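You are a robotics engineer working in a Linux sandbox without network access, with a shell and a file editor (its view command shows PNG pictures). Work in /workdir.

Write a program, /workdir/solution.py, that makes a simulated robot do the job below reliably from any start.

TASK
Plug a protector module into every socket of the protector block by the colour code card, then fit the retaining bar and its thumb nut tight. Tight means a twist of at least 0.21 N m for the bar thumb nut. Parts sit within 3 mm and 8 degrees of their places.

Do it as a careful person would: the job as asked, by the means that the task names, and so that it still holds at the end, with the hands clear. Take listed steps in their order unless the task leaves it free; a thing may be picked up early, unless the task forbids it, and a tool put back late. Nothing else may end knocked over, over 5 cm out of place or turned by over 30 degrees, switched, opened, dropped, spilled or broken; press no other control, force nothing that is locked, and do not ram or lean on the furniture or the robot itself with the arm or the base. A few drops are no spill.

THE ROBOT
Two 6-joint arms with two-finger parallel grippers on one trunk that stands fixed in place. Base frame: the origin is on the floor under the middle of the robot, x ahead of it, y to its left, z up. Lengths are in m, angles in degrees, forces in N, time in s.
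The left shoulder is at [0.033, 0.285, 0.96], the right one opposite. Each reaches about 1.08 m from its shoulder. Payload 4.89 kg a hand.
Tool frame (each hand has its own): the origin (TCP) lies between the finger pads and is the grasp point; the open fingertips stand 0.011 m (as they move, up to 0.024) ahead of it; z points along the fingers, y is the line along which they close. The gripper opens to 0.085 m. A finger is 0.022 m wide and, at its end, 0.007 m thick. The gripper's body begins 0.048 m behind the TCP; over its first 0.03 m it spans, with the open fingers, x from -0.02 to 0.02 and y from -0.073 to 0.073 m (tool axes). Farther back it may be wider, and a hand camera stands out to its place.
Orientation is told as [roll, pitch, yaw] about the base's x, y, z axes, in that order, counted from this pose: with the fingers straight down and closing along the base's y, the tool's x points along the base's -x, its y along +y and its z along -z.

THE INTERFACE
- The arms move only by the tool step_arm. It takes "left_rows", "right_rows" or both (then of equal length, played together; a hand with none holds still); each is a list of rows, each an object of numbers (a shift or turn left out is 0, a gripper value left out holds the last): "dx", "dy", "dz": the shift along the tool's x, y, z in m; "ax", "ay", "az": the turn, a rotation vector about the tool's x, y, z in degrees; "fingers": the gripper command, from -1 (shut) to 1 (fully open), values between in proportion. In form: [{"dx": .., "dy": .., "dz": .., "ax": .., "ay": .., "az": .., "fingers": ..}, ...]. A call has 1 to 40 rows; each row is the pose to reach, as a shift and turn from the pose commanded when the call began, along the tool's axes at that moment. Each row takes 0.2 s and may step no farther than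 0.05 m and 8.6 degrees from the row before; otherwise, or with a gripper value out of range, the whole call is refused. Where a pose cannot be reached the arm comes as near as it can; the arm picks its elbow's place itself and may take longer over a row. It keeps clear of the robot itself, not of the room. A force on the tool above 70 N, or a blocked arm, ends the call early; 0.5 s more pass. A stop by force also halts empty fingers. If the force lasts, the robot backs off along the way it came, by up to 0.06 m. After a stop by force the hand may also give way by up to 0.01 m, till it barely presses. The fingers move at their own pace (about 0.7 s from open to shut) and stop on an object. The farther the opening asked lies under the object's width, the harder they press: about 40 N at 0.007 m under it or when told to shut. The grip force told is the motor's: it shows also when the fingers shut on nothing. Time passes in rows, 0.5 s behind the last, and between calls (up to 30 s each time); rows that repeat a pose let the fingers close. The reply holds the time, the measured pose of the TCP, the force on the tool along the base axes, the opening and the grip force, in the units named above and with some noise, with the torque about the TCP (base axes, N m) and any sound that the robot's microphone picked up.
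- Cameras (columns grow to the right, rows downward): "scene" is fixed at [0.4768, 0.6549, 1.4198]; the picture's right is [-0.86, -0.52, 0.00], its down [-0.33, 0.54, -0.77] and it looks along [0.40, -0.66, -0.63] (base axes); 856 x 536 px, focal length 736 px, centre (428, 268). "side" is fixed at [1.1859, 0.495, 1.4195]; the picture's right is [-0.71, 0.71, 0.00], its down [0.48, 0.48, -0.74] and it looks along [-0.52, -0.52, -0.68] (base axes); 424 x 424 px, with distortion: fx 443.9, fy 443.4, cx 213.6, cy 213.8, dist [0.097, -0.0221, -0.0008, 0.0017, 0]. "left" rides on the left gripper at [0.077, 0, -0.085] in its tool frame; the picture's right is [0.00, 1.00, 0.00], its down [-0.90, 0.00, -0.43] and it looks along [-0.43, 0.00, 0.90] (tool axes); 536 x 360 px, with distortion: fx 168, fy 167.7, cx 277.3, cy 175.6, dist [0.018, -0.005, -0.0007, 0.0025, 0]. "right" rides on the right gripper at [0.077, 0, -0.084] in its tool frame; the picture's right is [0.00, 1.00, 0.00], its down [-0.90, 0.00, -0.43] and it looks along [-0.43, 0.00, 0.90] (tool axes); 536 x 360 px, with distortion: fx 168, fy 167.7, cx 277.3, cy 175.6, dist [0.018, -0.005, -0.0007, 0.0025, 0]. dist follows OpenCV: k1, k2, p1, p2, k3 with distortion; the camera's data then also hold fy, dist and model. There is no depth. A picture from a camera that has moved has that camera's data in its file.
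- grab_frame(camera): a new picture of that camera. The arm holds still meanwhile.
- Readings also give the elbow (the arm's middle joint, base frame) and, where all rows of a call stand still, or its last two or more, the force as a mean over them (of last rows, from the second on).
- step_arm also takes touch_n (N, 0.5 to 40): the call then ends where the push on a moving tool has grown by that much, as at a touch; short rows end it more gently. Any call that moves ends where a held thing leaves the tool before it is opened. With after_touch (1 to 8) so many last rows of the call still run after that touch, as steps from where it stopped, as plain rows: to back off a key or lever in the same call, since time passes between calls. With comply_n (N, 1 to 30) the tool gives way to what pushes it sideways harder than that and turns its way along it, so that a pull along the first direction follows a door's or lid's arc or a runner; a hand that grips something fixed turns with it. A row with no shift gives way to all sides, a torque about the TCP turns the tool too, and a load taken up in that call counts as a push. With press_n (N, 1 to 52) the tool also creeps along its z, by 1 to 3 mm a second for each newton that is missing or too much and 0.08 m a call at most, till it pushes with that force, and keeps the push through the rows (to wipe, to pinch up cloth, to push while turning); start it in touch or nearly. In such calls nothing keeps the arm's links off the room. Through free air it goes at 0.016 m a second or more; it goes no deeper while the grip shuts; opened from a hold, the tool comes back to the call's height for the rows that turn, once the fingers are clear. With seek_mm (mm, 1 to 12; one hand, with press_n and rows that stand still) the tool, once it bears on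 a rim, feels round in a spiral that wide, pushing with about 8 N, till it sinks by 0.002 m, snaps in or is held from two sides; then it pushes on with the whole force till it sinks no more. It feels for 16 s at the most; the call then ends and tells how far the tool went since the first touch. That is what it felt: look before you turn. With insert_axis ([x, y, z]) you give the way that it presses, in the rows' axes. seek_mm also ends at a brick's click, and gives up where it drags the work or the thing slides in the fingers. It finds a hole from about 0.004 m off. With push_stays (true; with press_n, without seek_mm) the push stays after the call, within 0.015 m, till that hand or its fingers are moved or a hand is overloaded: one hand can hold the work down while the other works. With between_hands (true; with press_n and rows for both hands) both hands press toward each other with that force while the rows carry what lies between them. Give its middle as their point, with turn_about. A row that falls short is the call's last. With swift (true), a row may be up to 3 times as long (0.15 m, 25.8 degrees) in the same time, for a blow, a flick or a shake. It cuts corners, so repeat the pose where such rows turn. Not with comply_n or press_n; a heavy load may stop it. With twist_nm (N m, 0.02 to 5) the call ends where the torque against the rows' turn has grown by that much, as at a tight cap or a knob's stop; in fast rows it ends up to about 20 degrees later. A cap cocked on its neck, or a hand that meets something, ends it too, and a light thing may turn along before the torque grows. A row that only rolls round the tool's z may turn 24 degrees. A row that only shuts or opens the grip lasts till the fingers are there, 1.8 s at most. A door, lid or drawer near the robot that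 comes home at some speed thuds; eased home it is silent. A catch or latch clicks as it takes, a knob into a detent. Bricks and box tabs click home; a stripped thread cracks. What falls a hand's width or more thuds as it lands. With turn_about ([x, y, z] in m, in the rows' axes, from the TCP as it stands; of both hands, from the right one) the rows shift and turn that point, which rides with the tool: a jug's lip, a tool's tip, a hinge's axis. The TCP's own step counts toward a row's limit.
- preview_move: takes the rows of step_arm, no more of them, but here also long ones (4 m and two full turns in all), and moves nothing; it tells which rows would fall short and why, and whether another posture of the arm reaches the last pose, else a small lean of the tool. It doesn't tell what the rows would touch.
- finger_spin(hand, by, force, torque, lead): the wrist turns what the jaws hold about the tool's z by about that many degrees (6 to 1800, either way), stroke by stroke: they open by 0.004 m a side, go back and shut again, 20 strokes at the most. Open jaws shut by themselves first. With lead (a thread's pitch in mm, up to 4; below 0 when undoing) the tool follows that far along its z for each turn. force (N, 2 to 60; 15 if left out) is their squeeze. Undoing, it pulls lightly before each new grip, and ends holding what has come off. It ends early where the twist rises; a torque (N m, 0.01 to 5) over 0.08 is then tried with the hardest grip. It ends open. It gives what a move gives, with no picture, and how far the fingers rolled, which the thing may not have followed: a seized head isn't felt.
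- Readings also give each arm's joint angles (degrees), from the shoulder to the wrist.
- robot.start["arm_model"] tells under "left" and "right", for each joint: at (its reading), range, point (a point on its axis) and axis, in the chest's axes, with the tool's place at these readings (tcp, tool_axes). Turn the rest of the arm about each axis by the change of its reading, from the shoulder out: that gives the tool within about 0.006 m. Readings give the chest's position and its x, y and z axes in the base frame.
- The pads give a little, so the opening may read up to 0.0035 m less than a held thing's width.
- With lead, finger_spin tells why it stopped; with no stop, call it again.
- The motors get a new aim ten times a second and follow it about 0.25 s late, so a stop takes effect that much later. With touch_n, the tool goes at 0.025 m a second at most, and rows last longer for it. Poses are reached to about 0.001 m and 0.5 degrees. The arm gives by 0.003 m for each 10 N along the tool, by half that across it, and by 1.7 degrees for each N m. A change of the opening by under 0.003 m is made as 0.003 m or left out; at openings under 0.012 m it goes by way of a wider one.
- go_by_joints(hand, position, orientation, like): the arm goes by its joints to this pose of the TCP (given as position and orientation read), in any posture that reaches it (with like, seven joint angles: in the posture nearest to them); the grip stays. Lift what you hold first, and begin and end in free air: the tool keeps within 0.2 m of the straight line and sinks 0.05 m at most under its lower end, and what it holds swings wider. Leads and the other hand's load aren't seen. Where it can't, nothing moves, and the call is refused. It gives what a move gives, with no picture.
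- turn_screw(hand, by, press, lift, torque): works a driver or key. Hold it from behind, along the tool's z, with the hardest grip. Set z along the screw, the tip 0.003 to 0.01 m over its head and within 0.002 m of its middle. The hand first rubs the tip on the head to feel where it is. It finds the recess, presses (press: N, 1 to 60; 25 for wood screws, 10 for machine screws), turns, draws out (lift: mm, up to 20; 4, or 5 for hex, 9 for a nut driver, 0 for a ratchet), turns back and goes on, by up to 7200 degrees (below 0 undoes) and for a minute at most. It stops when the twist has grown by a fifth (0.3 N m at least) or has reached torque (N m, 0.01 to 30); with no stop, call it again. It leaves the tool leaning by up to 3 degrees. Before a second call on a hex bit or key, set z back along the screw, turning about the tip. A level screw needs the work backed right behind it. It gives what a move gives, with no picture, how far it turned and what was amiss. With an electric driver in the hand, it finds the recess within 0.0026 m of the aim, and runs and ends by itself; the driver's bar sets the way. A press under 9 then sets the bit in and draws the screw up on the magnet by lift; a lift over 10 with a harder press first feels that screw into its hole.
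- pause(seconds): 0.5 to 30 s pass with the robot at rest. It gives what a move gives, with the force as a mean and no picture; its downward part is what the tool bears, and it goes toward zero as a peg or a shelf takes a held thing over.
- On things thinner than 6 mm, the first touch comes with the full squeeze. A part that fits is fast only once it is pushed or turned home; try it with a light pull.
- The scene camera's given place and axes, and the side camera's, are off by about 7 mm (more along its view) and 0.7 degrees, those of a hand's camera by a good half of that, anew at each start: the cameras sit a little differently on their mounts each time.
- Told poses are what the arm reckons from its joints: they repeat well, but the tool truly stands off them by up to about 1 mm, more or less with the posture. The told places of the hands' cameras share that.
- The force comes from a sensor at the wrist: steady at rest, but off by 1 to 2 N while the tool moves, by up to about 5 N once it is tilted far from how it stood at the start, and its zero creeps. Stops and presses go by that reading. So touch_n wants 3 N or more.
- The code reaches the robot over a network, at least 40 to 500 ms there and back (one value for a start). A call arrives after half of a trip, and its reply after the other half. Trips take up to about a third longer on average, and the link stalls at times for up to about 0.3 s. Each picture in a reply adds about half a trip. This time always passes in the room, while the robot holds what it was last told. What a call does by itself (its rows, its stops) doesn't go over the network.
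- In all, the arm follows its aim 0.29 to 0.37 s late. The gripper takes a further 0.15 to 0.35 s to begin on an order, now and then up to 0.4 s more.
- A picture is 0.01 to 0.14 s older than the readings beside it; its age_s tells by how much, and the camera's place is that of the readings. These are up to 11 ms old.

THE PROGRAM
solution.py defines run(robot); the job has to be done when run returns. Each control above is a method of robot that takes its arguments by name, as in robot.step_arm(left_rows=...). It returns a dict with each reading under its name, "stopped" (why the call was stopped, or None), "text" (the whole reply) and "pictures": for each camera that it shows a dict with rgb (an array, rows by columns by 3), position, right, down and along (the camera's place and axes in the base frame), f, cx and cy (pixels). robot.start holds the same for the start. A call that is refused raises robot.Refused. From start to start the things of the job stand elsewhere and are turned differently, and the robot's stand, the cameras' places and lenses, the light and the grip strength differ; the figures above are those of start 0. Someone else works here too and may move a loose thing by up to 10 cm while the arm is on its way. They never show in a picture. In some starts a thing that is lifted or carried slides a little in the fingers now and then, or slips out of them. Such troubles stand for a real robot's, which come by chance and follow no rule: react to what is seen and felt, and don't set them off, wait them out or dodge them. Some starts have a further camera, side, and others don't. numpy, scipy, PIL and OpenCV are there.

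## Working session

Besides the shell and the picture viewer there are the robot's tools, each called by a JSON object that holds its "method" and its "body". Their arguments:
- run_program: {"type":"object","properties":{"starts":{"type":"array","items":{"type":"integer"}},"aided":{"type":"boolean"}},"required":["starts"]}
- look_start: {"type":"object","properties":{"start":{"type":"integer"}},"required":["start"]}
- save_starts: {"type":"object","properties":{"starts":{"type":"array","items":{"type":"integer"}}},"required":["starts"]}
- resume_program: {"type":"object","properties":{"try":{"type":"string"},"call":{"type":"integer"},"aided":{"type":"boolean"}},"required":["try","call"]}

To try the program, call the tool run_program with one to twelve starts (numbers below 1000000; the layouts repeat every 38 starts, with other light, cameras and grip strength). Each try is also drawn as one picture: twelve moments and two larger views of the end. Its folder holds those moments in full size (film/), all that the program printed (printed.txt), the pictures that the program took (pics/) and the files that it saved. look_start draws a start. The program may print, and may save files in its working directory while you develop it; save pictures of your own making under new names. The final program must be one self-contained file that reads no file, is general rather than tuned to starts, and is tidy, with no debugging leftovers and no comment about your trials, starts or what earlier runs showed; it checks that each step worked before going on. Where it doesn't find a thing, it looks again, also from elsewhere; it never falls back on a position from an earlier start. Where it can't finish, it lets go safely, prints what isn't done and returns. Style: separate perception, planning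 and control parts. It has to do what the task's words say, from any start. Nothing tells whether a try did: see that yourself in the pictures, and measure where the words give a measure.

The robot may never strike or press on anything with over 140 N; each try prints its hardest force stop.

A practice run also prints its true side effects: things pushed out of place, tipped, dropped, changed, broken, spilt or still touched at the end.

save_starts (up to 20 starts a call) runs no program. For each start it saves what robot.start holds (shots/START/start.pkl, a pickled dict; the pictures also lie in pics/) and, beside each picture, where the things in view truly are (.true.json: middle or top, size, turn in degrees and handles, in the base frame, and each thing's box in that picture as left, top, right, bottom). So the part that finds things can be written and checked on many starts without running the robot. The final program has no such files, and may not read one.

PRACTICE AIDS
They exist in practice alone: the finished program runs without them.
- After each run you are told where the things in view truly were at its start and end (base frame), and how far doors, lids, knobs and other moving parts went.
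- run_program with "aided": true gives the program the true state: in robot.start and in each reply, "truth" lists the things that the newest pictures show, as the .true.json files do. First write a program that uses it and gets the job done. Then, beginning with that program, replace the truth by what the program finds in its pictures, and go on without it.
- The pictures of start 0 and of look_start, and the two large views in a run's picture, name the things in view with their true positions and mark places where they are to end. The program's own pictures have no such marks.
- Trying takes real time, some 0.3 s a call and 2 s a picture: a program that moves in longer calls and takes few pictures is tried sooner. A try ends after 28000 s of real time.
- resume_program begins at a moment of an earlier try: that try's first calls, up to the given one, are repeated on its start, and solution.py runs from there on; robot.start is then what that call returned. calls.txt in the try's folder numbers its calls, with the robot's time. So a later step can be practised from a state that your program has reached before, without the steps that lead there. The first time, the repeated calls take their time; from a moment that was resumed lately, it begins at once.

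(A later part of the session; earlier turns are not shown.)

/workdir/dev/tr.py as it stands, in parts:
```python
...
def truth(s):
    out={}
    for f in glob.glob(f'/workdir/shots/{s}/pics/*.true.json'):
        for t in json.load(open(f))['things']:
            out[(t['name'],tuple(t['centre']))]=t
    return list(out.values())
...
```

```bash
cd /workdir; cat src/25_things.py
```

```text
# ---- The things of the job ----

class Thing:
    """Something on the bench. It may sit on a support, and then moves with that."""

    name, solid, height = "thing", Boxes(), 0.0  # height: of its origin over the bench
    symmetries = [np.eye(4), turn("z", 180)]

    def __init__(self, pose, support=None):
        self.pose, self.support = pose, support

    @property
    def place(self):
        return self.pose[:3, 3]

    def shape(self):
        return self.solid.at(self.pose)

    def edges(self, pose, eye):
        return silhouette(self.solid, pose, eye, "any")


class Block(Thing):
    name, solid, height = "protector block", BLOCK, BLOCK_HEIGHT
    face, pattern = np.eye(4), staticmethod(block_pattern)
    marks = np.concatenate([
        rectangle(*np.divide(BLOCK_FACE, MM), "any", 4),
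        placed(rectangle(3.2, 7, "black"),
               *(socket @ shift(x * MM) for socket in SOCKETS for x in (-4.5, 4.5)))])

    def edges(self, pose, eye):
        return placed(self.marks, pose)


class Card(Thing):
    name, solid = "colour code card", CARD
    marks = np.concatenate([
        rectangle(*np.divide(CARD_SIZE, MM), "any", 8),
        placed(rectangle(27, 22, "black", 4), *(shift(x * MM, y * MM) for x, y in SWATCHES))])

    def edges(self, pose, eye):
        return placed(self.marks, pose @ CARD_FACE)


class Holder(Thing):
    name, solid, height = "module holder", HOLDER, HOLDER_HEIGHT
    face, pattern = np.eye(4), staticmethod(holder_pattern)
    marks = np.concatenate([
        rectangle(170, 124, "any", 8),
        placed(rectangle(22, 18, "any", 3), *(shift(*pocket[:2, 3]) for pocket in POCKETS))])

    def edges(self, pose, eye):
        return placed(self.marks, pose)


class Bar(Thing):
    name, solid, height = "retaining bar", BAR, REST_HEIGHT
    face, pattern = BAR_TOP, staticmethod(bar_pattern)
    marks = np.concatenate([
        rectangle(250, 28, "any", 6), placed(circle(8, "black"), *POSTS),
        placed(edge((125, -13, 0), (125, 13, 0), (1, 0, 0), "any"), *Thing.symmetries)])

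    def edges(self, pose, eye):
        return placed(self.marks, pose @ BAR_TOP)


class Rest(Thing):
    name, solid, height = "bar's rest", REST, REST_HEIGHT


class Nut(Thing):
    name, solid = "thumb nut", NUT
    symmetries = [turn("z", yaw) for yaw in range(0, 360, 15)]

    def edges(self, pose, eye):
        return np.concatenate([silhouette(NUT, pose, eye, "brass"),
                               placed(circle(5, "black"), pose @ NUT_TOP)])


class Module(Thing):
    solid = MODULE
    core = np.array([(x, 0, z) for x in (-5, 0, 5) for z in (11, 17, 24, 31)]) * MM

    def __init__(self, pose, colour, support=None):
        super().__init__(pose, support)
        self.colour, self.name = colour, f"{colour} module"

    def edges(self, pose, eye):
        return np.concatenate([silhouette(MODULE_CASE, pose, eye, self.colour),
                               silhouette(MODULE_PINS, pose, eye, "brass", MODULE)])


class World:
    """What is known of the bench: its height, and the things on it and in the hands."""

    def __init__(self):
        self.bench = BENCH_HEIGHT
        self.things = []
        self.wanted = []  # the colour that each socket is to get

    def all(self, kind):
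        return [thing for thing in self.things if isinstance(thing, kind)]

    def one(self, kind):
        return next(iter(self.all(kind)), None)

    def group(self, thing):
        """A thing and all that rides on it."""
        return [thing] + [other for other in self.things if other.support is thing]

    def move(self, thing, pose):
        change = pose @ inv(thing.pose)
        for member in self.group(thing):
            member.pose = change @ member.pose

    def shapes(self, ignore=()):
        return union(thing.shape() for thing in self.things if thing not in ignore)

    def fit(self, thing, pictures, freedom, pose=None, **options):
        """Fits a thing, together with what rides on it, from its own or another pose."""
        group = self.group(thing)
        seats = [inv(thing.pose) @ member.pose for member in group]
        body = union(m.solid.at(seat) for m, seat in zip(group, seats)).grown(-0.4 * MM)

        def outline(at, picture):
            rows = np.concatenate([m.edges(at @ seat, picture.eye) for m, seat in zip(group, seats)])
            return rows[body.at(at).hit(picture.eye, rows[:, 0] - picture.eye) > 0.995]

        return fit(pictures, outline, thing.pose if pose is None else pose, freedom,
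                   self.shapes(group), **options)


def locate(world, thing, pictures, around, span, yaws, count=8):
    """The best fit of a thing with a flat pattern, within a square about a pose."""
    found = find_flat(pictures, thing.pattern, around @ thing.face, span, yaws, 2 * MM, count,
                      world.shapes(world.group(thing)))
    poses = [pose @ inv(thing.face) for _, pose in found]
    return max(world.fit(thing, pictures, level_slack(pose, 4 * MM, 3), pose) for pose in poses)


def locate_card(world, pictures, around):
    """The best fit of the card near a point; it is taken to face the robot more or less."""
    facing, card, poses = np.degrees(np.arctan2(around[1], around[0])) - 90, Card(np.eye(4)), []
    for picture in pictures:
        planes = [level(*around[:2], world.bench, facing + yaw) @ shift(y=depth) @ CARD_FACE
                  for yaw in range(-48, 49, 8) for depth in np.arange(0.02, 0.26, 0.02)]
        _, face = max((find_flat([picture], card_pattern, plane, (0.8, 0.15), [0], 3 * MM)[0]
                       for plane in planes), key=lambda found: found[0])
        middle = picture.on_level(picture.project(face[:3, 3]), world.bench + CARD_FACE[2, 3])
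        poses.append(level(*middle[:2], world.bench, yaw_of(face)))
    return max(world.fit(card, pictures, level_slack(pose, 12 * MM, 8), pose) for pose in poses)


def locate_nut(world, pictures, around, span):
    """The best fit of the nut, standing on the level square about a pose."""
    nut = world.one(Nut) or Nut(np.eye(4))
    known = world.shapes([nut])
    poses = [shift(*spot[:2], around[2, 3])
             for spot in dark_spots(pictures, raised(around, 22 * MM), span, known)
             if any(colour_at([p], spot + Boxes.SIGNS * 4 * MM) == "brass" for p in pictures)]
    return max((world.fit(nut, pictures, level_slack(pose, 10 * MM, 0), pose) for pose in poses),
               default=Fit(0.0, around))


def standing_modules(world, pictures):
    """The modules that stand in the holder's pockets."""
    holder, modules = world.one(Holder), []
    for pocket in POCKETS:
        pose = holder.pose @ pocket
        colour = colour_at(pictures, apply(pose, Module.core))
        if colour in world.wanted:
            module = Module(pose, colour, holder)
            module.score = world.fit(module, pictures, level_slack(pose, MM, 0)).score
            modules.append(module)
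    return modules


def lying_modules(world, pictures, around, span):
    """Modules not yet known that lie on the level square about a pose, best first."""
    known, found = world.shapes(), []
    for spot in dark_spots(pictures, raised(around, 12 * MM), span, known):
        colour = colour_at(pictures, spot + Boxes.SIGNS * 2 * MM, known)
        if colour not in world.wanted:
            continue
        module = Module(np.eye(4), colour)
        nearest = sorted((p for p in pictures if p.shows(spot[None], known)[0]),
                         key=lambda p: norm(p.eye - spot))
        tries = [world.fit(module, nearest[:3], slack(13 * MM, 16, shift(*spot)),
                           level(*spot[:2], around[2, 3], yaw) @ ON_FACE)
                 for yaw in range(0, 360, 30)]
        tries = [t for t in tries if t.score > 0.25 and MODULE.at(t.pose).gap(known) > -4 * MM]
        if not tries:
            continue
        rough = max(tries).pose @ inv(ON_FACE)
        best = max(world.fit(module, nearest[:5], slack(8 * MM, 12, rough), rough @ flip @ lie)
                   for flip in module.symmetries for lie in (ON_FACE, ON_EDGE))
        module.pose, module.score = best.pose, best.score
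        found.append((best, module))
    modules = []
    for best, module in sorted(found, key=lambda entry: entry[0], reverse=True):
        if best.score > 0.2 and module.shape().gap(known) > -3 * MM:
            known += module.shape()
            modules.append(module)
    return modules
```

```bash
cd /workdir; cat src/40_kinematics.py src/42_planner.py src/60_control.py
```

```text
# ======================================================================================
# Planning
# ======================================================================================

class Kinematics:
    """One arm in its elbow-up posture, from the robot's arm model."""

    RESERVE = np.array([4, 4, 10, 4, 4, 4])  # degrees kept from each joint's ends

    def __init__(self, model, chest):
        used = [0, 1, 3, 4, 5, 6]
        self.zero = np.array(model["at"])[used]
        self.limits = np.array(model["range"])[used]
        self.limits[4] = 15, 165
        points = (np.array(model["point"]) + chest)[used]
        axes = np.array(model["axis"])[used]
        self.mirror = np.array([1, np.sign(axes[0, 2]), 1])
        self.base = points[0]
        self.upper, self.fore = (norm(np.cross(points[k + 1] - points[k], axes[1])) for k in (1, 2))
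        self.aside = abs((points[4] - self.base) @ axes[1])
        self.ahead = abs((points[5] - points[4]) @ axes[4])
        self.length = abs((np.array(model["tcp"]) + chest - points[4]) @ axes[5])

    def joints(self, poses, slack=False):
        """The joint angles for tool poses; not a number where the arm cannot reach."""
        poses = np.asarray(poses)
        x, z = poses[..., :3, 0] * self.mirror, poses[..., :3, 2] * self.mirror
        wrist = (poses[..., :3, 3] - self.base) * self.mirror - self.length * z
        with np.errstate(invalid="ignore", divide="ignore"):
            pan = (np.arctan2(wrist[..., 1], wrist[..., 0])
                   - np.arcsin(self.aside / norm(wrist[..., :2], axis=-1)))
            outward = np.stack([np.cos(pan), np.sin(pan), 0 * pan], -1)
            across = np.stack([-np.sin(pan), np.cos(pan), 0 * pan], -1)
            link = np.cross(z, across)
            link /= norm(link, axis=-1, keepdims=True)
            end = wrist - self.ahead * link
            far, high = (end * outward).sum(-1), end[..., 2]
            elbow = np.arccos((far ** 2 + high ** 2 - self.upper ** 2 - self.fore ** 2)
                              / (2 * self.upper * self.fore))
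            lift = np.arctan2(far, high) - np.arctan2(self.fore * np.sin(elbow),
                                                      self.upper + self.fore * np.cos(elbow))
            pitch = lift + elbow + np.arctan2(link[..., 2], (link * outward).sum(-1))
            swing = np.arccos((z * across).sum(-1))
            roll = np.arctan2((x * np.cross(link, z)).sum(-1), -(x * link).sum(-1))
        angles = np.degrees(np.stack([pan, lift, elbow, pitch, swing, roll], -1))
        room = np.minimum(angles - self.limits[:, 0], self.limits[:, 1] - angles)
        fits = (room >= (0 if slack else self.RESERVE)).all(-1)
        return np.where(fits[..., None], angles, np.nan)

    def pose(self, joints):
        pan, lift, elbow, pitch, swing, roll = joints
        pose = (turn("z", pan) @ turn("y", lift) @ shift(z=self.upper) @ turn("y", elbow)
                @ shift(0, self.aside, self.fore) @ turn("y", -pitch) @ shift(self.ahead)
                @ turn("x", 90 - swing) @ DOWN @ turn("z", roll) @ shift(z=self.length))
        mirror = np.diag([*self.mirror, 1])
        return shift(*self.base) @ mirror @ pose @ mirror

    def strain(self, poses):
        """A cost that grows toward a straight elbow and a wound wrist; infinite out of reach."""
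        joints = self.joints(poses)
        cost = (np.maximum(32 - joints[..., 2], 0) ** 2 / 12
                + np.maximum(np.abs(joints[..., 5]) - 110, 0) / 6)
        return np.where(np.isnan(cost), np.inf, cost)


def leaning(toward, degrees):
    """A turn that tips the vertical toward a compass direction."""
    return turn("z", toward) @ turn("y", degrees) @ turn("z", -toward)


class Planner:
    """Finds reachable, collision-free views and paths in the world as it is known."""

    UP = np.array([0.0, 0.0, 1.0])

    def __init__(self, start, world, mounts):
        chest = np.array(start["chest position"])
        self.arms = {hand: Kinematics(start["arm_model"][hand], chest) for hand in HANDS}
        self.world, self.mounts = world, mounts
        leans = [np.eye(4)] + [leaning(toward, degrees) for toward in range(0, 360, 30)
                               for degrees in (12, 24, 36, 46)]
        self.attitudes = np.array([lean @ turn("z", yaw) @ DOWN
                                   for lean in leans for yaw in range(-180, 180, 15)])

    def rest(self, hand):
        """A pose in front of the hand's own shoulder, out of the other arm's way."""
        arm = self.arms[hand]
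        return shift(*arm.base + arm.mirror * (0.42, -0.03, 0.03)) @ DOWN

    def views(self, hand, joints, target, reach, opening, side=UP, yaw=None):
        """Tool poses that show a point from about that far and that side, best first."""
        mount = self.mounts[hand]
        sights = np.array([(turn("y", -down) @ turn("x", aside))[:3, 2]
                           for down in (8, -4, 22) for aside in (0, -22, 22)])
        off_centre = np.degrees(np.arccos(np.clip(sights @ sights[0], -1, 1)))
        poses = np.repeat(self.attitudes[:, None], len(sights), 1)
        looks = np.einsum("aij,sj->asi", self.attitudes[:, :3, :3], sights)
        poses[..., :3, 3] = target - reach * looks - poses[..., :3, :3] @ mount[:3, 3]
        cost = (np.degrees(np.arccos(np.clip(-looks @ side / norm(side), -1, 1)))
                + 0.6 * off_centre + 0.3 * self.arms[hand].strain(poses)
                + 0.04 * np.nan_to_num(np.abs(self.arms[hand].joints(poses) - joints).max(-1)))
        if yaw is not None:
            facing = np.degrees(np.arctan2(-poses[..., 1, 0], -poses[..., 0, 0]))
            cost += 0.4 * np.abs((facing - yaw + 180) % 360 - 180)
        cost, poses = cost.ravel(), poses.reshape(-1, 4, 4)
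        solid, obstacles = hand_solid(opening), self.world.obstacles()
        for k in np.argsort(cost)[:1500]:
            if np.isfinite(cost[k]) and solid.at(poses[k]).gap(obstacles) > 8 * MM:
                yield cost[k], poses[k]

    def path(self, hand, start, goal, solid, ignore=()):
        """The lowest clear way between two poses in free air: up, across and down."""
        obstacles = self.world.obstacles(ignore)
        needed = min(8 * MM, *(solid.at(end).gap(obstacles) - MM for end in (start, goal)))
        top = max(start[2, 3], goal[2, 3])
        for height in (0, *top + np.array([0, 0.015, 0.03, 0.05, 0.075, 0.1, 0.14])):
            first, last = self.over(hand, start, height), self.over(hand, goal, height)
            legs = self.sweep(hand, start, first), self.sweep(hand, first, last), \
                self.sweep(hand, last, goal)
            way = [pose for leg in legs for pose in leg]
            if all(legs) and all(solid.at(pose).gap(obstacles, 0.01) >= needed for pose in way):
                return way
        raise Trouble(f"the {hand} hand has no clear way")

    def over(self, hand, pose, height):
        """The pose lifted to a height, drawn in toward the shoulder if the reach asks for it."""
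        arm, pose = self.arms[hand], raised(pose, max(0, height - pose[2, 3]))
        inward = (arm.base - pose[:3, 3]) * (1, 1, 0)
        for _ in range(12):
            if np.isfinite(arm.strain(pose)):
                break
            pose = shift(*inward / norm(inward) * 8 * MM) @ pose
        return pose

    def sweep(self, hand, start, goal):
        """Close-set poses along the straight line in the joints; none if out of reach."""
        arm = self.arms[hand]
        if distance(start, goal) < 0.02 and angle(start, goal) < 3:
            return [goal]
        first, last = arm.joints([start, goal], slack=True)
        if np.isnan(first + last).any():
            return []
        count = int(max(distance(start, goal) / 0.01, np.abs(last - first).max() / 4)) + 1
        return [arm.pose(first + (last - first) * k / count) for k in range(1, count)] + [goal]


# ======================================================================================
# Control
# ======================================================================================

class Rig:
    """The robot's calls in terms of poses. Every move counts from the measured pose."""

    ROW_TIME, MOST_ROWS = 0.2, 40

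    def __init__(self, robot):
        self.robot, self.reading = robot, robot.start
        self.sounds = ""
        self.mounts = {}
        for hand in HANDS:
            data = robot.start.get("pictures", {}).get(hand) or self.frame(hand)
            self.mounts[hand] = inv(self.pose(hand)) @ Picture(data).told

    def call(self, control, **arguments):
        try:
            self.reading = getattr(self.robot, control)(**arguments)
        except self.robot.Refused as refusal:
            raise Trouble(f"the robot refused a move ({refusal})") from refusal
        self.sounds += f" {self.reading.get('heard', '')}"
        return self.reading["stopped"]

    def pose(self, hand):
        roll, pitch, yaw = self.reading[f"{hand}_orientation"]
        return (level(*self.reading[f"{hand}_position"], yaw)
                @ turn("y", pitch) @ turn("x", roll) @ DOWN)

    def joints(self, hand):
        return np.delete(self.reading[f"{hand}_joint angles"], 2)

    def opening(self, hand):
        return float(np.clip(self.reading[f"{hand}_grip_width"], 0, FULLY_OPEN))

    def frame(self, camera):
        return self.robot.grab_frame(camera=camera)["pictures"][camera]

    def picture(self, camera):
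        if camera not in HANDS:
            return Picture(self.frame(camera))
        return Picture(self.frame(camera), camera, self.pose(camera), self.opening(camera),
                       self.mounts)

    def play(self, hand, poses, opening=None, **options):
        """Sends one row for each pose; tells why the arm stopped early, if it did."""
        origin = self.pose(hand)
        for first in range(0, len(poses), self.MOST_ROWS):
            batch, rows = poses[first:first + self.MOST_ROWS], []
            for pose in batch:
                step = motion_of(inv(origin) @ pose)
                values = map(float, np.r_[step[:3], np.degrees(step[3:])])
                rows.append(dict(zip(("dx", "dy", "dz", "ax", "ay", "az"), values)))
                if opening is not None:
                    rows[-1]["fingers"] = float(np.clip(2 * opening / FULLY_OPEN - 1, -1, 1))
            stopped = self.call("step_arm", **{f"{hand}_rows": rows}, **options)
            if stopped:
                return stopped
            origin = batch[-1]
        return None

    def follow(self, hand, path, speed=0.2, opening=None, **options):
        """Moves through the poses of a path, starting and ending softly."""
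        path = [self.pose(hand), *path]
        marks = np.cumsum([0] + [max(distance(a, b) / (speed * self.ROW_TIME), angle(a, b) / 8.2,
                                     1e-6) for a, b in zip(path, path[1:])])
        steps = np.r_[0.5, np.ones(max(0, int(np.ceil(marks[-1] - 1.25)))), 0.55, 0.2, 0]
        poses = []
        for mark in np.cumsum(steps) / steps.sum() * marks[-1]:
            k = min(np.searchsorted(marks, mark), len(path) - 1)
            poses.append(between(path[k - 1], path[k],
                                 (mark - marks[k - 1]) / (marks[k] - marks[k - 1])))
        return self.play(hand, poses, opening, **options)

    def feel(self, hand, goal, force=4, speed=0.02):
        """Moves straight to a pose; tells whether it touched something on the way."""
        start = self.pose(hand)
        count = int(max(distance(start, goal) / (speed * self.ROW_TIME), angle(start, goal) / 4)) + 1
        poses = [between(start, goal, (k + 1) / count) for k in range(count)]
        return bool(self.play(hand, poses, touch_n=force))

    def grip(self, hand, opening):
        self.play(hand, [self.pose(hand)], opening)
        return self.opening(hand)
```

```bash
cd /workdir/dev; cat build.sh logger.py lg.py tr.py tp.py
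```

```text
#!/bin/bash
cd /workdir; cat src/[0-9]*.py > dev/sol.py

# ---- development logging ----
import sys as _sys, pickle as _pk, time as _time, traceback as _tb
_LOG=[];_STATE={'truth':None}
_call0,_pic0,_frame0=Rig.call,Rig.picture,Rig.frame
def _where(): return '>'.join(f.name for f in _tb.extract_stack()[:-2] if f.filename.endswith('solution.py') and not f.name.startswith(('_','<','run')))
def _call(self,control,**kw):
    t=_time.time();s=_call0(self,control,**kw);r=self.reading
    if r.get('truth'):_STATE['truth']=r['truth']
    _STATE['n']=_STATE.get('n',0)+1
    _LOG.append(dict(n=_STATE['n'],kind='call',control=control,kw={k:(v if not k.endswith('_rows') else (len(v),v[-1])) for k,v in kw.items()},where=_where(),real=_time.time()-t,read={k:v for k,v in r.items() if k not in('pictures','text')}))
    return s
def _frame(self,camera):
    r=self.robot.grab_frame(camera=camera);_STATE['n']=_STATE.get('n',0)+1
    if r.get('truth'):_STATE['truth']=r['truth']
    _STATE['data']=r['pictures'][camera];return _STATE['data']
def _pic(self,camera):
    t=_time.time();p=_pic0(self,camera);d=dict(_STATE['data']);d['rgb']=cv2.imencode('.png',d['rgb'])[1]
    _LOG.append(dict(n=_STATE['n'],kind='pic',cam=camera,data=d,tool=p.tool,opening=p.opening,mounts=dict(self.mounts),truth=_STATE['truth'],where=_where(),time=self.reading['time'],real=_time.time()-t,world=_STATE['snap']() if 'snap' in _STATE else None))
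    return p
Rig.call,Rig.picture,Rig.frame=_call,_pic,_frame
_run0=run
def run(robot):
    out=_sys.stdout;_sys.stdout=open('out.txt','w',buffering=1);t=_time.time();_STATE['truth']=robot.start.get('truth')
    _LOG.append(dict(n=0,kind='start',start=robot.start))
    try:_run0(robot)
    except Exception: _tb.print_exc(file=_sys.stdout);raise
    finally:
        print('real',round(_time.time()-t),'cpu',round(_time.process_time()));_pk.dump(_LOG,open('log.pkl','wb'));_sys.stdout=out
import pickle,glob,sys,time
sys.path.insert(0,'/workdir/dev')
from sol import *
from mont import mont
np.set_printoptions(suppress=True,precision=2,linewidth=200)
def rundirs(pat): return sorted(glob.glob(f'/workdir/runs/{pat}'),key=lambda d:(d.split('/')[-1][:3],int(d.split('start')[-1].split('_')[0])))
def load(d):
    if not d.startswith('/'): d=rundirs(d)[-1]
    return pickle.load(open(d+'/log.pkl','rb'))
def pics(L,mounts=None):
    P=[e for e in L if e['kind']=='pic']
    if mounts is None: mounts=dict(P[0]['mounts'])
    out=[]
    for e in P:
        d=dict(e['data']);d['rgb']=cv2.imdecode(d['rgb'],1)
        p=Picture(d,e['cam'] if e['cam'] in HANDS else None,e['tool'],e['opening'],mounts);p.e=e;out.append(p)
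    return out
def named(truth,n): return [t for t in truth if n in t['name']]
def zoom(p,c,r,s):
    M=np.array([[s,0,-(c[0]-r[0])*s],[0,s,-(c[1]-r[1])*s]],float)
    return cv2.warpAffine(np.clip(p.rgb[...,::-1],0,255).astype(np.uint8),M,(int(2*r[0]*s),int(2*r[1]*s)),flags=cv2.INTER_CUBIC),(lambda uv:(np.asarray(uv)-(np.array(c)-r))*s)
def wire(im,f,p,B,col=(0,255,255)):
    for C in B.corners():
        for i in range(8):
            for b in(1,2,4):
                if not i&b:
                    uv=f(p.project(np.linspace(C[i],C[i|b],6)));cv2.polylines(im,[np.round(uv*16).astype(np.int32)],False,col,1,cv2.LINE_AA,4)
def out(ims,cols): cv2.imwrite('/workdir/v/s.png',mont(ims,cols))
def true_mount(Q,B):
    h=Q[0].hand;M=Q[0].mounts;told=M[h].copy()
    for slack in (9,3):
        marks=[socket_marks(p,B,slack*MM) for p in Q]
        V=[(p,*map(np.array,zip(*m))) for p,m in zip(Q,marks) if len(m)>=3]
        def f(v):
            M[h]=told@motion(v[:6]);return np.r_[np.concatenate([p.project(apply(B,a)+v[6:])-b for p,a,b in V]).ravel()/.3,v[6:]/.0005]
        r=least_squares(f,np.zeros(9),x_scale=.005,loss='soft_l1');e=f(r.x)
    return r.x*1000,np.median(abs(e))*.3,len(e)//2
def grid(im,step,every=10):
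    H,W=im.shape[:2];im=np.ascontiguousarray(np.clip(im,0,255).astype(np.uint8))
    for x in range(-200,201,every):
        for y in range(-200,201,every):
            cv2.circle(im,(int(round((W-1)/2+x*MM/step)),int(round((H-1)/2-y*MM/step))),2 if x%50==0 and y%50==0 else 1,(0,0,255),-1)
    return im
def overlay(p,things,c=None,r=None,s=1.5):
    if c is None: c=p.size/2;r=p.size/2
    im,f=zoom(p,c,r,s);im=np.ascontiguousarray((255*(im/255.)**.75).astype(np.uint8))
    for t in things:
        for u in f(p.project(t.edges(t.pose,p.eye)[:,0])): cv2.circle(im,tuple(np.round(u).astype(int)),1,(255,0,255),-1)
    return im
import json,glob,pickle,numpy as np
def truth(s):
    out={}
    for f in glob.glob(f'/workdir/shots/{s}/pics/*.true.json'):
        for t in json.load(open(f))['things']:
            out[(t['name'],tuple(t['centre']))]=t
    return list(out.values())
def start(s): return pickle.load(open(f'/workdir/shots/{s}/start.pkl','rb'))
from lg import *
M=pickle.load(open('mounts.pkl','rb'))
def err(T,n,pose,c=(0,0,0),m=180):
    q=apply(pose,c);t=min(named(T,n),key=lambda t:norm(t['centre']-q));return '(%.1f %.1f %.1f°)'%(*((q-t['centre'])[:2]*1000),(yaw_of(pose)-t['yaw']+m/2)%m-m/2)
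for d in rundirs(sys.argv[1]):
    L=load(d);P=pics(L,M[d.split('/')[-1]]);T=[t for p in P[:14] for t in p.e['truth']];t0=time.time()
    b=named(T,'protector block')[0];B=level(*b['centre'][:2],0.764,b['yaw']);w=World();blk=Block(B);w.things=[blk];w.wanted=['black','blue','red','green']
    print(d[-11:],'block',*['%.2f%s'%(f.score,err(T,'block',f.pose)) for f in [w.fit(blk,[p],level_slack(B,.005,3),B@level(.003,.002,0,1)) for p in P[:10:2]]])
    B=blk.pose=w.fit(blk,P[:5],level_slack(B,.005,3)).pose
    R=[read_service(P[:5],B@shift(*np.array(label_places(s)[1])*MM),29.6,BLOCK_POSTS.at(B)) for s in SOCKETS]
    print('  labels',''.join(r[0][0] for r in R)=='VDVASVAVSDVD','%.2f'%min(r[1] for r in R),round(time.time()-t0,1));t0=time.time()
    f=locate_card(w,[P[0],P[2]],B[:3,3]);w.things.append(Card(f.pose));C=f.pose@CARD_FACE
    print('  card %.2f'%f.score,err(T,'card',f.pose),*['%s %.2f %s'%(*read_service(P[:10],C@shift((x+51.5)*MM,y*MM),65),colour_at(P[:10],apply(C,np.array([[x,y,0]])*MM))) for x,y in SWATCHES],round(time.time()-t0,1));t0=time.time()
    S=P[10:14];c=named(T,'holder')[0]['centre'];o=[]
    for K,n,yaws in((Holder,'holder',range(0,180,4)),(Bar,'retaining bar',range(0,180,2)),(Nut,'nut',[0])):
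        th=K(np.eye(4));A=shift(c[0]+.02,c[1],.74+K.height);f=locate_nut(w,S,A,.6) if K is Nut else locate(w,th,S,A,.6,yaws);th.pose=f.pose;w.things.append(th);o.append('%s %.2f%s %.1fs'%(n,f.score,err(T,n,f.pose),time.time()-t0));t0=time.time()
    print('  ',*o)
    ms=standing_modules(w,S);ups=np.array([t['centre'] for t in named(T,'protector module') if t['tilt']<9])
    print('  up',*['%s%.2f%s'%(m.colour[:3],m.score,'' if norm(ups[:,:2]-m.place[:2],axis=1).min()<.005 else '(empty)') for m in ms]);w.things+=[m for m in ms if m.score>.4];t0=time.time()
    ms=lying_modules(w,S,shift(*c[:2],.74),.44)
    print('  lying',12-len(set(map(tuple,ups))),*['%s%.2f%s%s'%(m.colour[:3],m.score,'E' if abs(m.pose[2,0])>.5 else '',err(T,'protector module',m.pose,(0,0,.0145),360)) for m in ms],round(time.time()-t0,1))
    if len(sys.argv)>2:
        ims=globals().get('ims',[])
        for c in {tuple(t['centre']) for t in named(T+L[0]['start']['truth'],'protector module') if t['tilt']>9}:
            if not any(m.score>.55 and norm(apply(m.pose,(0,0,.0145))-c)<.004 for m in ms):
                sp=dark_spots(S,shift(*c[:2],.752),.3,w.shapes());sp=min(sp,key=lambda q:norm(q-c));print('MISS',c,(sp-c)*1000,colour_at(S,sp+Boxes.SIGNS*.002,w.shapes()),[(round(f.score,2),f.count) for f in [w.fit(Module(np.eye(4),'black'),S,slack(.011,16,shift(*sp)),level(*sp[:2],.74,y)@ON_FACE) for y in range(0,360,30)]]);ims+=[overlay(p,ms,p.project(c),(40,30),4) for p in S]
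if len(sys.argv)>2: out(ims,4)
```

```bash
cd /workdir/dev; cat e4.py; echo ------; cat e5.py; echo -----; cat tc.py; echo ----; cat e3.py | head -120
```

```text
class World:
    def obstacles(self,ignore=()): return self.o
def run(robot):
    rig=Rig(robot);w=World();w.o=box(4000,4000,(0,850));P=Planner(robot.start,w,rig.mounts)
    def go(h,T): 
        s=rig.follow(h,P.path(h,rig.pose(h),T,hand_solid(0.085)),0.24);print(h,rig.reading['time'],s,(motion_of(inv(T)@rig.pose(h))*1000).round(1),rig.reading[h+'_orientation'])
    def look(h,t,reach,**kw):
        for c,T in P.views(h,rig.joints(h),np.array(t),reach,0.085,**kw):
            go(h,T);return rig.picture(h)
    tr=lambda n:[t for t in robot.start['truth'] if t['name']==n]
    b=tr('protector block')[0];B=level(*b['centre'][:2],0.764,b['yaw'])
    ups=np.array([t['centre'] for t in tr('protector module') if t['tilt']==0]);H=np.r_[(ups.min(0)+ups.max(0))[:2]/2,0.76]
    for h in HANDS:
        go(OTHER[h],P.rest(OTHER[h]));pics=[];gs=[];m=1 if h=='left' else -1
        for yaw,side in [(0,(0,0,1)),(-95,(0,0,1)),(0,(-.7,0,1)),(95,(0,0,1)),(30,(0,.6*m,1))]:
            p=look(h,B[:3,3],0.2,side=np.array(side),yaw=yaw);sc,g=find_block(p,B,0.34,range(-8,9,4),MM);pics.append(p);gs.append(g);print(sc,(motion_of(inv(B)@g)*1000).round(1))
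        C,n=calibrate(pics,gs,gs[0]);print('CAL',h,n,(1000*(C-B)[:3,3]).round(2),yaw_of(inv(B)@C).round(2),(motion_of(inv(pics[0].told)@pics[0].pose)*1000).round(1))
    for d in [(0,0.09),(-0.06,0),(0,-0.1),(0.07,0)]: look('right',H+(*d,0),0.21)
    w.o=box(4000,4000,(0,796))+box(100,330,(0,845)).at(shift(H[0]+0.125,H[1]+0.30))
    for t in tr('bar thumb nut')+tr('retaining bar')+[t for t in tr('protector module') if t['tilt']>0]:
        look('right',t['centre'],0.16);look('right',t['centre'],0.16,side=np.array([-.4,-.3,1]))
    look('right',H,0.15)
------
class World:
    def obstacles(self,ignore=()): return self.o
def run(robot):
    rig=Rig(robot);w=World();w.o=box(4000,4000,(0,845));P=Planner(robot.start,w,rig.mounts)
    def err(h,T):
        e=motion_of(inv(T)@rig.pose(h));return np.r_[(rig.pose(h)-T)[:3,3]*1000,np.degrees(e[3:])].round(2)
    def go(h,T,op=None): 
        s=rig.follow(h,P.path(h,rig.pose(h),T,hand_solid(0.085)),0.24,opening=op);print(h,rig.reading['time'],s,err(h,T))
        for k in range(2): rig.call('pause',seconds=0.5);print('   pause',rig.reading['time'],err(h,T))
        for k in range(2): rig.play(h,[T,T]);print('   fix  ',rig.reading['time'],err(h,T))
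        rig.call('pause',seconds=0.5);print('   pause',rig.reading['time'],err(h,T))
    def look(h,t,reach,op,**kw):
        for c,T in P.views(h,rig.joints(h),np.array(t),reach,op,**kw):
            go(h,T,op);return rig.picture(h)
    tr=lambda n:[t for t in robot.start['truth'] if t['name']==n]
    b=tr('protector block')[0];B=level(*b['centre'][:2],0.764,b['yaw'])
    for h in HANDS: rig.call('pause',seconds=0.5);rig.picture(h)
    for h in HANDS:
        go(OTHER[h],P.rest(OTHER[h]));m=1 if h=='left' else -1
        for yaw,side,op in [(0,(0,0,1),.085),(-95,(0,.5,1),.04),(0,(-.7,0,1),.02),(95,(0,-.5,1),.0),(150,(-.3,0,1),.085)]:
            p=look(h,B[:3,3],0.2,op,side=np.array(side),yaw=yaw)
-----
from lg import *
import sol
R=[];M={}
for d in rundirs('00[78]*'):
    L=load(d);P=pics(L);b=named(L[0]['start']['truth'],'protector block')[0];B=level(*b['centre'][:2],0.764,b['yaw']);t=time.time()
    for h,Q in zip(HANDS,(P[:5],P[5:10]) if '007' in d else (P[2:7],P[7:12])):
        Q=[p for p in Q if p.opening>.015]
        told=Q[0].mounts[h].copy();sc=mount_from_fingers(Q);m1=motion_of(inv(told)@Q[0].mounts[h])*1000
        C,ok=calibrate(Q,told,B@level(.004,.003,0,1));m2=motion_of(inv(told)@Q[0].mounts[h])*1000
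        res=[]
        for p in Q:
            pr=Probe(p,finger_outline(p.tool,p),0,margin=None);pk,tw=pr.peaks(0);g=np.tile(np.repeat(range(5),[6,3,10,5,7]),2)
            res.append([np.median(pk[(g==k)&(tw>.3)]) if ((g==k)&(tw>.3)).any() else np.nan for k in range(5)]);R.append((p.opening,*res[-1]))
        print(d[-11:],h[0],'%.2f'%sc,m1[:3].round(1),m2.round(1),len(ok),((C-B)[:3,3]*1000).round(1),yaw_of(inv(B)@C).round(2),np.nanmedian(res,0))
    M[d.split('/')[-1]]=dict(P[0].mounts)
R=np.array(R)
for o in(.085,.04,.02):print(o,np.nanmedian(R[abs(R[:,0]-o)<.005],0))
pickle.dump(M,open('mounts.pkl','wb'))
----
def run(robot):
    import sys
    sys.stdout=open('out.txt','w',buffering=1)
    b=Bot(robot);t0=time.time();print(time.ctime())
    B=np.array(b.things('protector block')[0]['centre'])
    try: (expA if B[1]<0.06 else expB if B[1]<0.2 else expC)(b,B)
    finally: b.save();print('real',time.time()-t0)
def tr(b,n,p=(0,0,0)):
    m=b.near(n,np.array(p));print('    ',n,m['centre'],m['yaw'],m['tilt'],m['foot_top_z']);return m
def expA(b,B):
    h='right';b.move('left',tool([0.7,0.3,0.9],-90,-40))
    m=tr(b,'retaining bar');a=np.radians(m['yaw']);g=np.array(m['centre'][:2])+0.111*np.array([np.cos(a),np.sin(a)]);y=m['yaw']+180
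    b.move(h,tool([*g,0.85],y),width=0.04);b.look(h,'bar')
    b.move(h,tool([*g,0.770],y),step=0.02);b.grip(h,0);b.show(h,'grip');b.look(h,'bargrip')
    b.move(h,tool([*g,0.85],y),step=0.015);b.call('pause',seconds=1);b.show(h,'up');tr(b,'retaining bar');b.look(h,'barheld')
    b.call('pause',seconds=4);tr(b,'retaining bar')
    g=B[:2]+[0,-0.111]
    b.move(h,tool([*g,0.85],90),tool([*g,0.83],90),step=0.02);tr(b,'retaining bar');b.look(h,'above');b.look('left','above')
    b.move(h,tool([*g,0.795],90),touch_n=5,step=0.003);b.show(h,'set');tr(b,'retaining bar')
    b.grip(h,0.04);b.move(h,tool([*g,0.88],90));tr(b,'retaining bar');b.look(h,'laid');b.look('left','laid')
    m=tr(b,'bar thumb nut');g=m['centre'][:2]
    b.move(h,tool([*g,0.85],90),width=0.045);b.move(h,tool([*g,0.780],90),step=0.02);b.look(h,'nut');b.grip(h,0);b.show(h,'nut')
    b.move(h,tool([*g,0.87],90),tool([*B[:2],0.87],90),tool([*B[:2],0.846],90));tr(b,'bar thumb nut');b.look(h,'nutabove');b.look('left','nutabove')
    b.move(h,tool([*B[:2],0.82],90),touch_n=4,step=0.002);b.show(h,'set');tr(b,'bar thumb nut')
    b.grip(h,0.04);tr(b,'bar thumb nut');b.call('pause',seconds=1);tr(b,'bar thumb nut')
    for k in range(4):
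        r=b.call('finger_spin',hand=h,by=360 if k==0 else 1200,lead=1.0,torque=0.3);b.show(h,'spin');print(r['stopped']);tr(b,'bar thumb nut')
        if r['stopped']:break
    b.cmd[h]=b.T(h);b.look('left','tight');b.grip(h,0)
    for k in range(4):
        b.move(h,b.cmd[h]@pose(rot('z',2),[0,0,0]),hold=3,twist_nm=0.3);b.show(h,'tw');tr(b,'bar thumb nut')
        if abs(b.last[h+'_moment'][2])>0.4:break
    b.grip(h,0.04);b.move(h,b.cmd[h]@pose(np.eye(3),[0,0,-0.08]))
def expB(b,B):
    h='right'
    b.move(h,tool([0.762,-0.058,0.82],90),width=0.004);b.move(h,tool([0.762,-0.058,0.78],90),touch_n=3,step=0.003);b.show(h,'holder top');b.move(h,tool([0.762,-0.058,0.83],90))
    for gap in (0.008,0.011,0.014,0.017):
        x=0.721-gap-0.002
        b.move(h,tool([x,-0.058,0.80],90),tool([x,-0.058,0.79],90));b.move(h,tool([x,-0.058,0.76],90),touch_n=3,step=0.003);b.show(h,gap);b.move(h,tool([x,-0.058,0.80],90))
    b.move(h,tool([0.695,-0.058,0.80],90),tool([0.695,-0.058,0.772],90));b.move(h,tool([0.715,-0.058,0.772],90),touch_n=10,step=0.003);b.show(h,'push holder');b.move(h,tool([0.695,-0.058,0.772],90),tool([0.695,-0.058,0.86],90));tr(b,'protector module',[0.783,-0.037,0.77])
    m=tr(b,'protector module',[0.868,-0.146,0.75]);a=np.radians(m['yaw']-90);u=np.array([np.cos(a),np.sin(a)]);g=m['centre'][:2]+0.0045*u;y=m['yaw']
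    b.move(h,tool([*g,0.86],y),tool([*g,0.79],y),width=0.026);b.look(h,'pinch')
    b.move(h,tool([*g,0.77],y),touch_n=3,step=0.002);b.show(h,'pinch');tr(b,'protector module',[*g,0.75]);z=b.T(h)[2,3]+0.0005
    b.move(h,tool([*g,z],y));b.grip(h,0.016);b.show(h,'grip');b.move(h,tool([*g,0.85],y));tr(b,'protector module',[*g,0.83])
    g=[0.752,-0.058];b.move(h,tool([*g,0.85],0),tool([*g,0.805],0));tr(b,'protector module',[*g,0.78]);b.move(h,tool([*g,0.79],0),touch_n=3,step=0.002);b.show(h,'laid');b.grip(h,0.028);b.move(h,tool([*g,0.85],0));tr(b,'protector module',[*g,0.77]);b.look(h,'laid')
    m=tr(b,'protector module',[0.857,0.0,0.75]);a=np.radians(m['yaw']+90);u=np.array([np.cos(a),np.sin(a)]);g=m['centre'][:2]+0.0075*u;y=m['yaw']+270
    b.move(h,tool([*g,0.85],y),tool([*g,0.79],y),width=0.028);b.move(h,tool([*g,0.768],y),touch_n=4,step=0.003);b.show(h,'edge');b.grip(h,0);b.show(h,'grip');b.move(h,tool([*g,0.90],y));b.look(h,'edge held')
    P=tool([0.75,-0.02,0.92],-90,45)
    b.move(h,tool([0.75,-0.05,0.92],0),P);b.show(h,'present');tr(b,'protector module',P[:3,3])
    G=lambda d:P@pose(np.array([[0,-1,0],[0,0,-1],[1,0,0.]]).T,[-0.013-0.0255-d,0,0.020])
    print(G(0))
    if G(0)[0,0]>0: G0=G;G=lambda d:G0(d)@pose(rot('z',180),[0,0,0])
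    b.move('left',G(0.1),G(0.03),width=0.02);b.show('left');b.look('left','meet');b.look(h,'meet')
    b.move('left',G(0),touch_n=4,step=0.004);b.show('left');b.grip('left',0);b.show('left','take');b.look('scene');b.look('side');b.grip(h,0.035);b.move(h,P@pose(np.eye(3),[0,0,-0.04]));tr(b,'protector module',P[:3,3]);b.look(h,'given');b.look('left','taken')
def expC(b,B):
    h='left'
    m=tr(b,'retaining bar');a=np.radians(m['yaw']);g=np.array(m['centre'])-0.111*np.array([np.cos(a),np.sin(a),0]);y=m['yaw']
    def G(g,y,up):
        T=tool(g+[0,0,up],y,-25,17);return T@pose(np.eye(3),[0,0,-0.021])
    b.move('right',tool([0.8,-0.1,0.95],40,-30))
    b.move(h,tool([0.85,0.1,0.95],y,-25,17),G(g,y,0.08),width=0.04);b.show(h);print(b.last['left_joint angles']);b.look(h,'bar')
    b.move(h,G(g,y,0.02));b.move(h,G(g,y,0),touch_n=4,step=0.004);b.show(h);b.grip(h,0);b.show(h,'grip');tr(b,'retaining bar');b.look('right');b.look('scene')
    b.move(h,G(g,y,0.08),step=0.015);b.call('pause',seconds=1);b.show(h,'up');tr(b,'retaining bar');b.look(h,'barheld')
    b.call('pause',seconds=5);tr(b,'retaining bar');b.move(h,G(g,y,0),step=0.015);b.grip(h,0.04);b.move(h,G(g,y,0.08));tr(b,'retaining bar')
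```

View /workdir/start0/pics/000_scene.png

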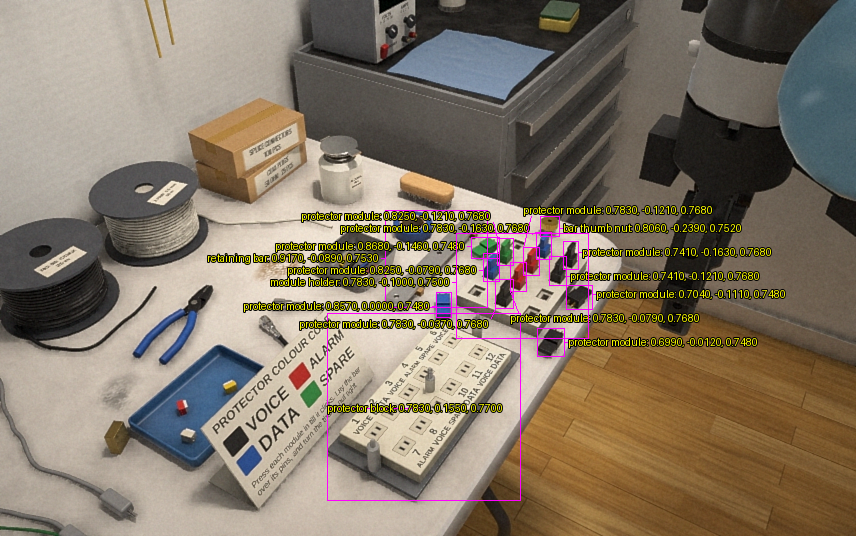

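```bash
cd /workdir/dev; python3 -c "
from tr import *
for t in truth(0): print({k:v for k,v in t.items() if k!='box'})
print()
for s in range(38):
    T=truth(s)
    def g(n): 
        r=[t for t in T if n in t['name']]
        return '(%.2f %.2f %4.0f)'%(*r[0]['centre'][:2],r[0]['yaw']) if r else None
    print(s,'B',g('protector block'),'H',g('holder'),'bar',g('retaining bar'),'nut',g('nut'),'lying',[tuple(np.round(t['centre'][:2],2).tolist()) for t in T if 'protector module' in t['name'] and t['tilt']>9], sum('protector module' in t['name'] for t in T))
"
```

```text
{'name': 'protector block', 'centre': [0.783, 0.155, 0.77], 'size': [0.25, 0.12, 0.06], 'yaw': -90.0, 'tilt': 0, 'foot_top_z': [0.74, 0.8]}
{'name': 'retaining bar', 'centre': [0.917, -0.089, 0.753], 'size': [0.25, 0.028, 0.006], 'yaw': -90.0, 'tilt': 0, 'foot_top_z': [0.75, 0.756]}
{'name': 'protector module', 'centre': [0.699, -0.012, 0.748], 'size': [0.02, 0.016, 0.047], 'yaw': 179.0, 'tilt': 90, 'foot_top_z': [0.74, 0.756]}
{'name': 'protector module', 'centre': [0.783, -0.163, 0.768], 'size': [0.02, 0.016, 0.047], 'yaw': -90.0, 'tilt': 0, 'foot_top_z': [0.745, 0.792]}
{'name': 'protector module', 'centre': [0.704, -0.111, 0.748], 'size': [0.02, 0.016, 0.047], 'yaw': -9.0, 'tilt': 90, 'foot_top_z': [0.74, 0.756]}
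{'name': 'protector module', 'centre': [0.783, -0.079, 0.768], 'size': [0.02, 0.016, 0.047], 'yaw': -90.0, 'tilt': 0, 'foot_top_z': [0.745, 0.792]}
{'name': 'protector module', 'centre': [0.825, -0.121, 0.768], 'size': [0.02, 0.016, 0.047], 'yaw': -90.0, 'tilt': 0, 'foot_top_z': [0.745, 0.792]}
{'name': 'protector module', 'centre': [0.741, -0.121, 0.768], 'size': [0.02, 0.016, 0.047], 'yaw': -90.0, 'tilt': 0, 'foot_top_z': [0.745, 0.792]}
{'name': 'protector module', 'centre': [0.783, -0.121, 0.768], 'size': [0.02, 0.016, 0.047], 'yaw': -90.0, 'tilt': 0, 'foot_top_z': [0.745, 0.792]}
{'name': 'protector module', 'centre': [0.741, -0.163, 0.768], 'size': [0.02, 0.016, 0.047], 'yaw': -90.0, 'tilt': 0, 'foot_top_z': [0.745, 0.792]}
{'name': 'protector module', 'centre': [0.868, -0.146, 0.748], 'size': [0.02, 0.016, 0.047], 'yaw': -17.0, 'tilt': 90, 'foot_top_z': [0.74, 0.756]}
{'name': 'protector module', 'centre': [0.857, 0.0, 0.748], 'size': [0.02, 0.016, 0.047], 'yaw': -148.0, 'tilt': 90, 'foot_top_z': [0.74, 0.756]}
{'name': 'protector module', 'centre': [0.783, -0.037, 0.768], 'size': [0.02, 0.016, 0.047], 'yaw': -90.0, 'tilt': 0, 'foot_top_z': [0.745, 0.792]}
{'name': 'protector module', 'centre': [0.825, -0.079, 0.768], 'size': [0.02, 0.016, 0.047], 'yaw': -90.0, 'tilt': 0, 'foot_top_z': [0.745, 0.792]}
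{'name': 'bar thumb nut', 'centre': [0.806, -0.239, 0.752], 'size': [0.028, 0.028, 0.025], 'yaw': 76.0, 'tilt': 0, 'foot_top_z': [0.74, 0.765]}
{'name': 'module holder', 'centre': [0.783, -0.1, 0.75], 'size': [0.17, 0.124, 0.02], 'yaw': -90.0, 'tilt': 0, 'foot_top_z': [0.74, 0.76]}

0 B (0.78 0.15  -90) H (0.78 -0.10  -90) bar (0.92 -0.09  -90) nut (0.81 -0.24   76) lying [(0.7, -0.01), (0.7, -0.11), (0.87, -0.15), (0.86, 0.0)] 12
1 B (0.78 0.06  -90) H (0.78 -0.20  -90) bar (0.92 -0.20  -87) nut (0.84 -0.35 -124) lying [(0.72, -0.1), (0.68, -0.16), (0.68, -0.28), (0.86, -0.27), (0.86, -0.17)] 12
2 B (0.83 0.20  -90) H None bar (0.96 -0.06  -89) nut (0.84 -0.19 -104) lying [(0.74, 0.04), (0.73, -0.11), (0.91, -0.13), (0.88, 0.06)] 12
3 B (0.77 0.19 -101) H None bar (0.89 -0.16  -92) nut (0.77 -0.29  -81) lying [(0.71, -0.01), (0.69, -0.2), (0.83, -0.02)] 12
4 B (0.78 0.10  -90) H (0.78 -0.15  -90) bar (0.90 -0.16  -90) nut (0.83 -0.30  -79) lying [(0.68, -0.02), (0.86, -0.16), (0.68, -0.14), (0.86, -0.11), (0.8, -0.05)] 12
5 B (0.83 0.10  -90) H None bar (0.97 -0.18  -91) nut (0.82 -0.28  133) lying [(0.74, -0.12), (0.75, -0.24), (0.91, -0.24)] 12
6 B (0.86 0.21  -84) H (0.88 -0.05  -90) bar (1.01 -0.05  -86) nut (0.92 -0.19 -139) lying [(0.78, -0.01), (0.79, -0.1), (0.94, 0.05), (0.96, -0.04)] 12
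7 B (0.78 0.20  -90) H (0.80 -0.03  -88) bar (0.90 -0.08  -89) nut (0.73 -0.15  107) lying [(0.7, -0.01), (0.69, -0.09)] 12
8 B (0.73 0.10  -90) H (0.73 -0.15  -90) bar (0.86 -0.14  -89) nut (0.68 -0.29   26) lying [(0.63, -0.01), (0.66, -0.12), (0.82, -0.05)] 12
9 B (0.78 0.20  -90) H (0.78 -0.06  -90) bar (0.90 -0.04  -89) nut (0.79 -0.20  118) lying [(0.86, -0.09)] 12
10 B (0.83 0.10  -90) H (0.85 -0.16  -92) bar (0.95 -0.16  -89) nut (0.84 -0.28   96) lying [(0.77, -0.05), (0.75, -0.16)] 12
11 B (0.87 0.18  -91) H (0.89 -0.14  -89) bar (1.01 -0.18  -86) nut (0.92 -0.29  -77) lying [(0.79, 0.01), (0.79, -0.2), (0.89, -0.01)] 12
12 B (0.83 0.10  -90) H None bar (0.97 -0.18  -95) nut (0.85 -0.28 -117) lying [(0.82, -0.04), (0.75, -0.2)] 12
13 B (0.83 0.15  -90) H None bar (0.96 -0.13  -91) nut (0.86 -0.25  -31) lying [(0.73, -0.06), (0.75, -0.18), (0.87, -0.21), (0.91, -0.0)] 12
14 B (0.78 0.10  -90) H None bar (0.91 -0.17  -89) nut (0.77 -0.31  -99) lying [(0.69, -0.02), (0.7, -0.16), (0.85, -0.05), (0.77, -0.05)] 12
15 B (0.83 0.10  -90) H None bar (0.96 -0.17  -95) nut (0.79 -0.30    2) lying [(0.82, -0.25), (0.74, -0.15), (0.82, -0.04)] 12
16 B (0.83 0.20  -90) H (0.83 -0.05  -90) bar (0.95 -0.07  -89) nut (0.82 -0.17 -173) lying [(0.76, 0.04), (0.91, -0.11)] 12
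17 B (0.88 0.10  -90) H None bar (1.01 -0.16  -91) nut (0.88 -0.29  -70) lying [(0.79, -0.02), (0.8, -0.16), (0.94, -0.04)] 12
18 B (0.78 0.10  -90) H (0.77 -0.14  -91) bar (0.92 -0.17  -91) nut (0.83 -0.27  164) lying [(0.69, -0.03), (0.86, -0.2), (0.88, -0.11)] 12
19 B (0.88 0.26  -90) H (0.88 0.01  -97) bar (1.00 -0.00  -86) nut (0.93 -0.13   48) lying [(0.97, -0.02), (0.85, -0.1), (0.95, -0.06)] 12
20 B (0.83 0.20  -90) H None bar (0.96 -0.04  -92) nut (0.90 -0.17   22) lying [(0.74, 0.01), (0.91, -0.1), (0.89, 0.05), (0.91, -0.04)] 12
21 B (0.87 0.32   90) H None bar (1.01 -0.03  -94) nut (0.89 -0.13   76) lying [(0.86, 0.14), (0.97, -0.04), (0.81, -0.01)] 12
22 B (0.73 0.06  -90) H (0.73 -0.20  -90) bar (0.86 -0.21  -96) nut (0.73 -0.32  116) lying [(0.63, -0.08), (0.65, -0.21), (0.64, -0.28), (0.79, -0.1), (0.71, -0.1)] 12
23 B (0.73 0.10  -90) H None bar (0.87 -0.15  -92) nut (0.78 -0.31  -37) lying [(0.64, -0.06), (0.75, -0.25), (0.64, -0.14), (0.7, -0.25)] 12
24 B (0.88 0.10  -90) H (0.89 -0.14  -88) bar (1.01 -0.17  -89) nut (0.86 -0.30   46) lying [(0.8, -0.08), (0.8, -0.19), (0.83, -0.24)] 12
25 B (0.78 0.15  -90) H (0.79 -0.12  -91) bar (0.91 -0.10  -93) nut (0.76 -0.28   -6) lying [(0.69, -0.13), (0.86, 0.0)] 12
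26 B (0.88 0.26  -90) H None bar (1.01 -0.00  -90) nut (0.91 -0.13   39) lying [(0.84, 0.1), (0.79, -0.02), (0.95, 0.1), (0.96, -0.0)] 12
27 B (0.88 0.10  -90) H None bar (1.02 -0.17  -90) nut (0.90 -0.29  -55) lying [(0.8, -0.06), (0.97, -0.04), (0.93, -0.06)] 12
28 B (0.83 0.06  -90) H (0.82 -0.21  -88) bar (0.96 -0.22  -91) nut (0.85 -0.34   33) lying [(0.73, -0.04), (0.89, -0.2)] 12
29 B (0.73 0.26  -90) H None bar (0.85 -0.03  -88) nut (0.75 -0.12 -104) lying [(0.66, 0.1), (0.65, 0.0), (0.81, -0.04), (0.63, -0.07), (0.74, 0.1)] 12
30 B (0.86 0.16   79) H None bar (1.01 -0.10  -88) nut (0.85 -0.24  -34) lying [(0.81, -0.01), (0.86, -0.21), (0.95, -0.2), (0.96, 0.0)] 12
31 B (0.88 0.15  -90) H (0.88 -0.10  -90) bar (1.01 -0.12  -91) nut (0.85 -0.25  -27) lying [(0.85, -0.0), (0.8, -0.2), (0.96, -0.16)] 12
32 B (0.83 0.26  -90) H None bar (0.96 -0.01  -84) nut (0.83 -0.13  140) lying [(0.75, 0.04), (0.74, -0.07)] 12
33 B (0.88 0.10  -90) H None bar (1.01 -0.17  -92) nut (0.89 -0.29  143) lying [(0.81, -0.12), (0.81, -0.19), (0.8, -0.25), (0.96, -0.24), (0.96, -0.06)] 12
34 B (0.88 0.10  -90) H None bar (1.01 -0.17  -85) nut (0.86 -0.31  103) lying [(0.79, -0.11), (0.8, -0.21)] 12
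35 B (0.88 0.20  -90) H (0.88 -0.05  -90) bar (0.98 -0.09  -88) nut (0.86 -0.19  -78) lying [(0.82, 0.05), (0.88, -0.15), (0.81, -0.03), (0.79, -0.1)] 12
36 B (0.88 0.06  -90) H (0.88 -0.20  -90) bar (1.01 -0.22  -93) nut (0.92 -0.33   10) lying [(0.8, -0.14), (0.96, -0.25), (0.96, -0.11)] 12
37 B (0.88 0.15  -90) H (0.90 -0.08  -92) bar (1.01 -0.12  -95) nut (0.88 -0.23  177) lying [(0.79, -0.05), (0.8, -0.14)] 12
```

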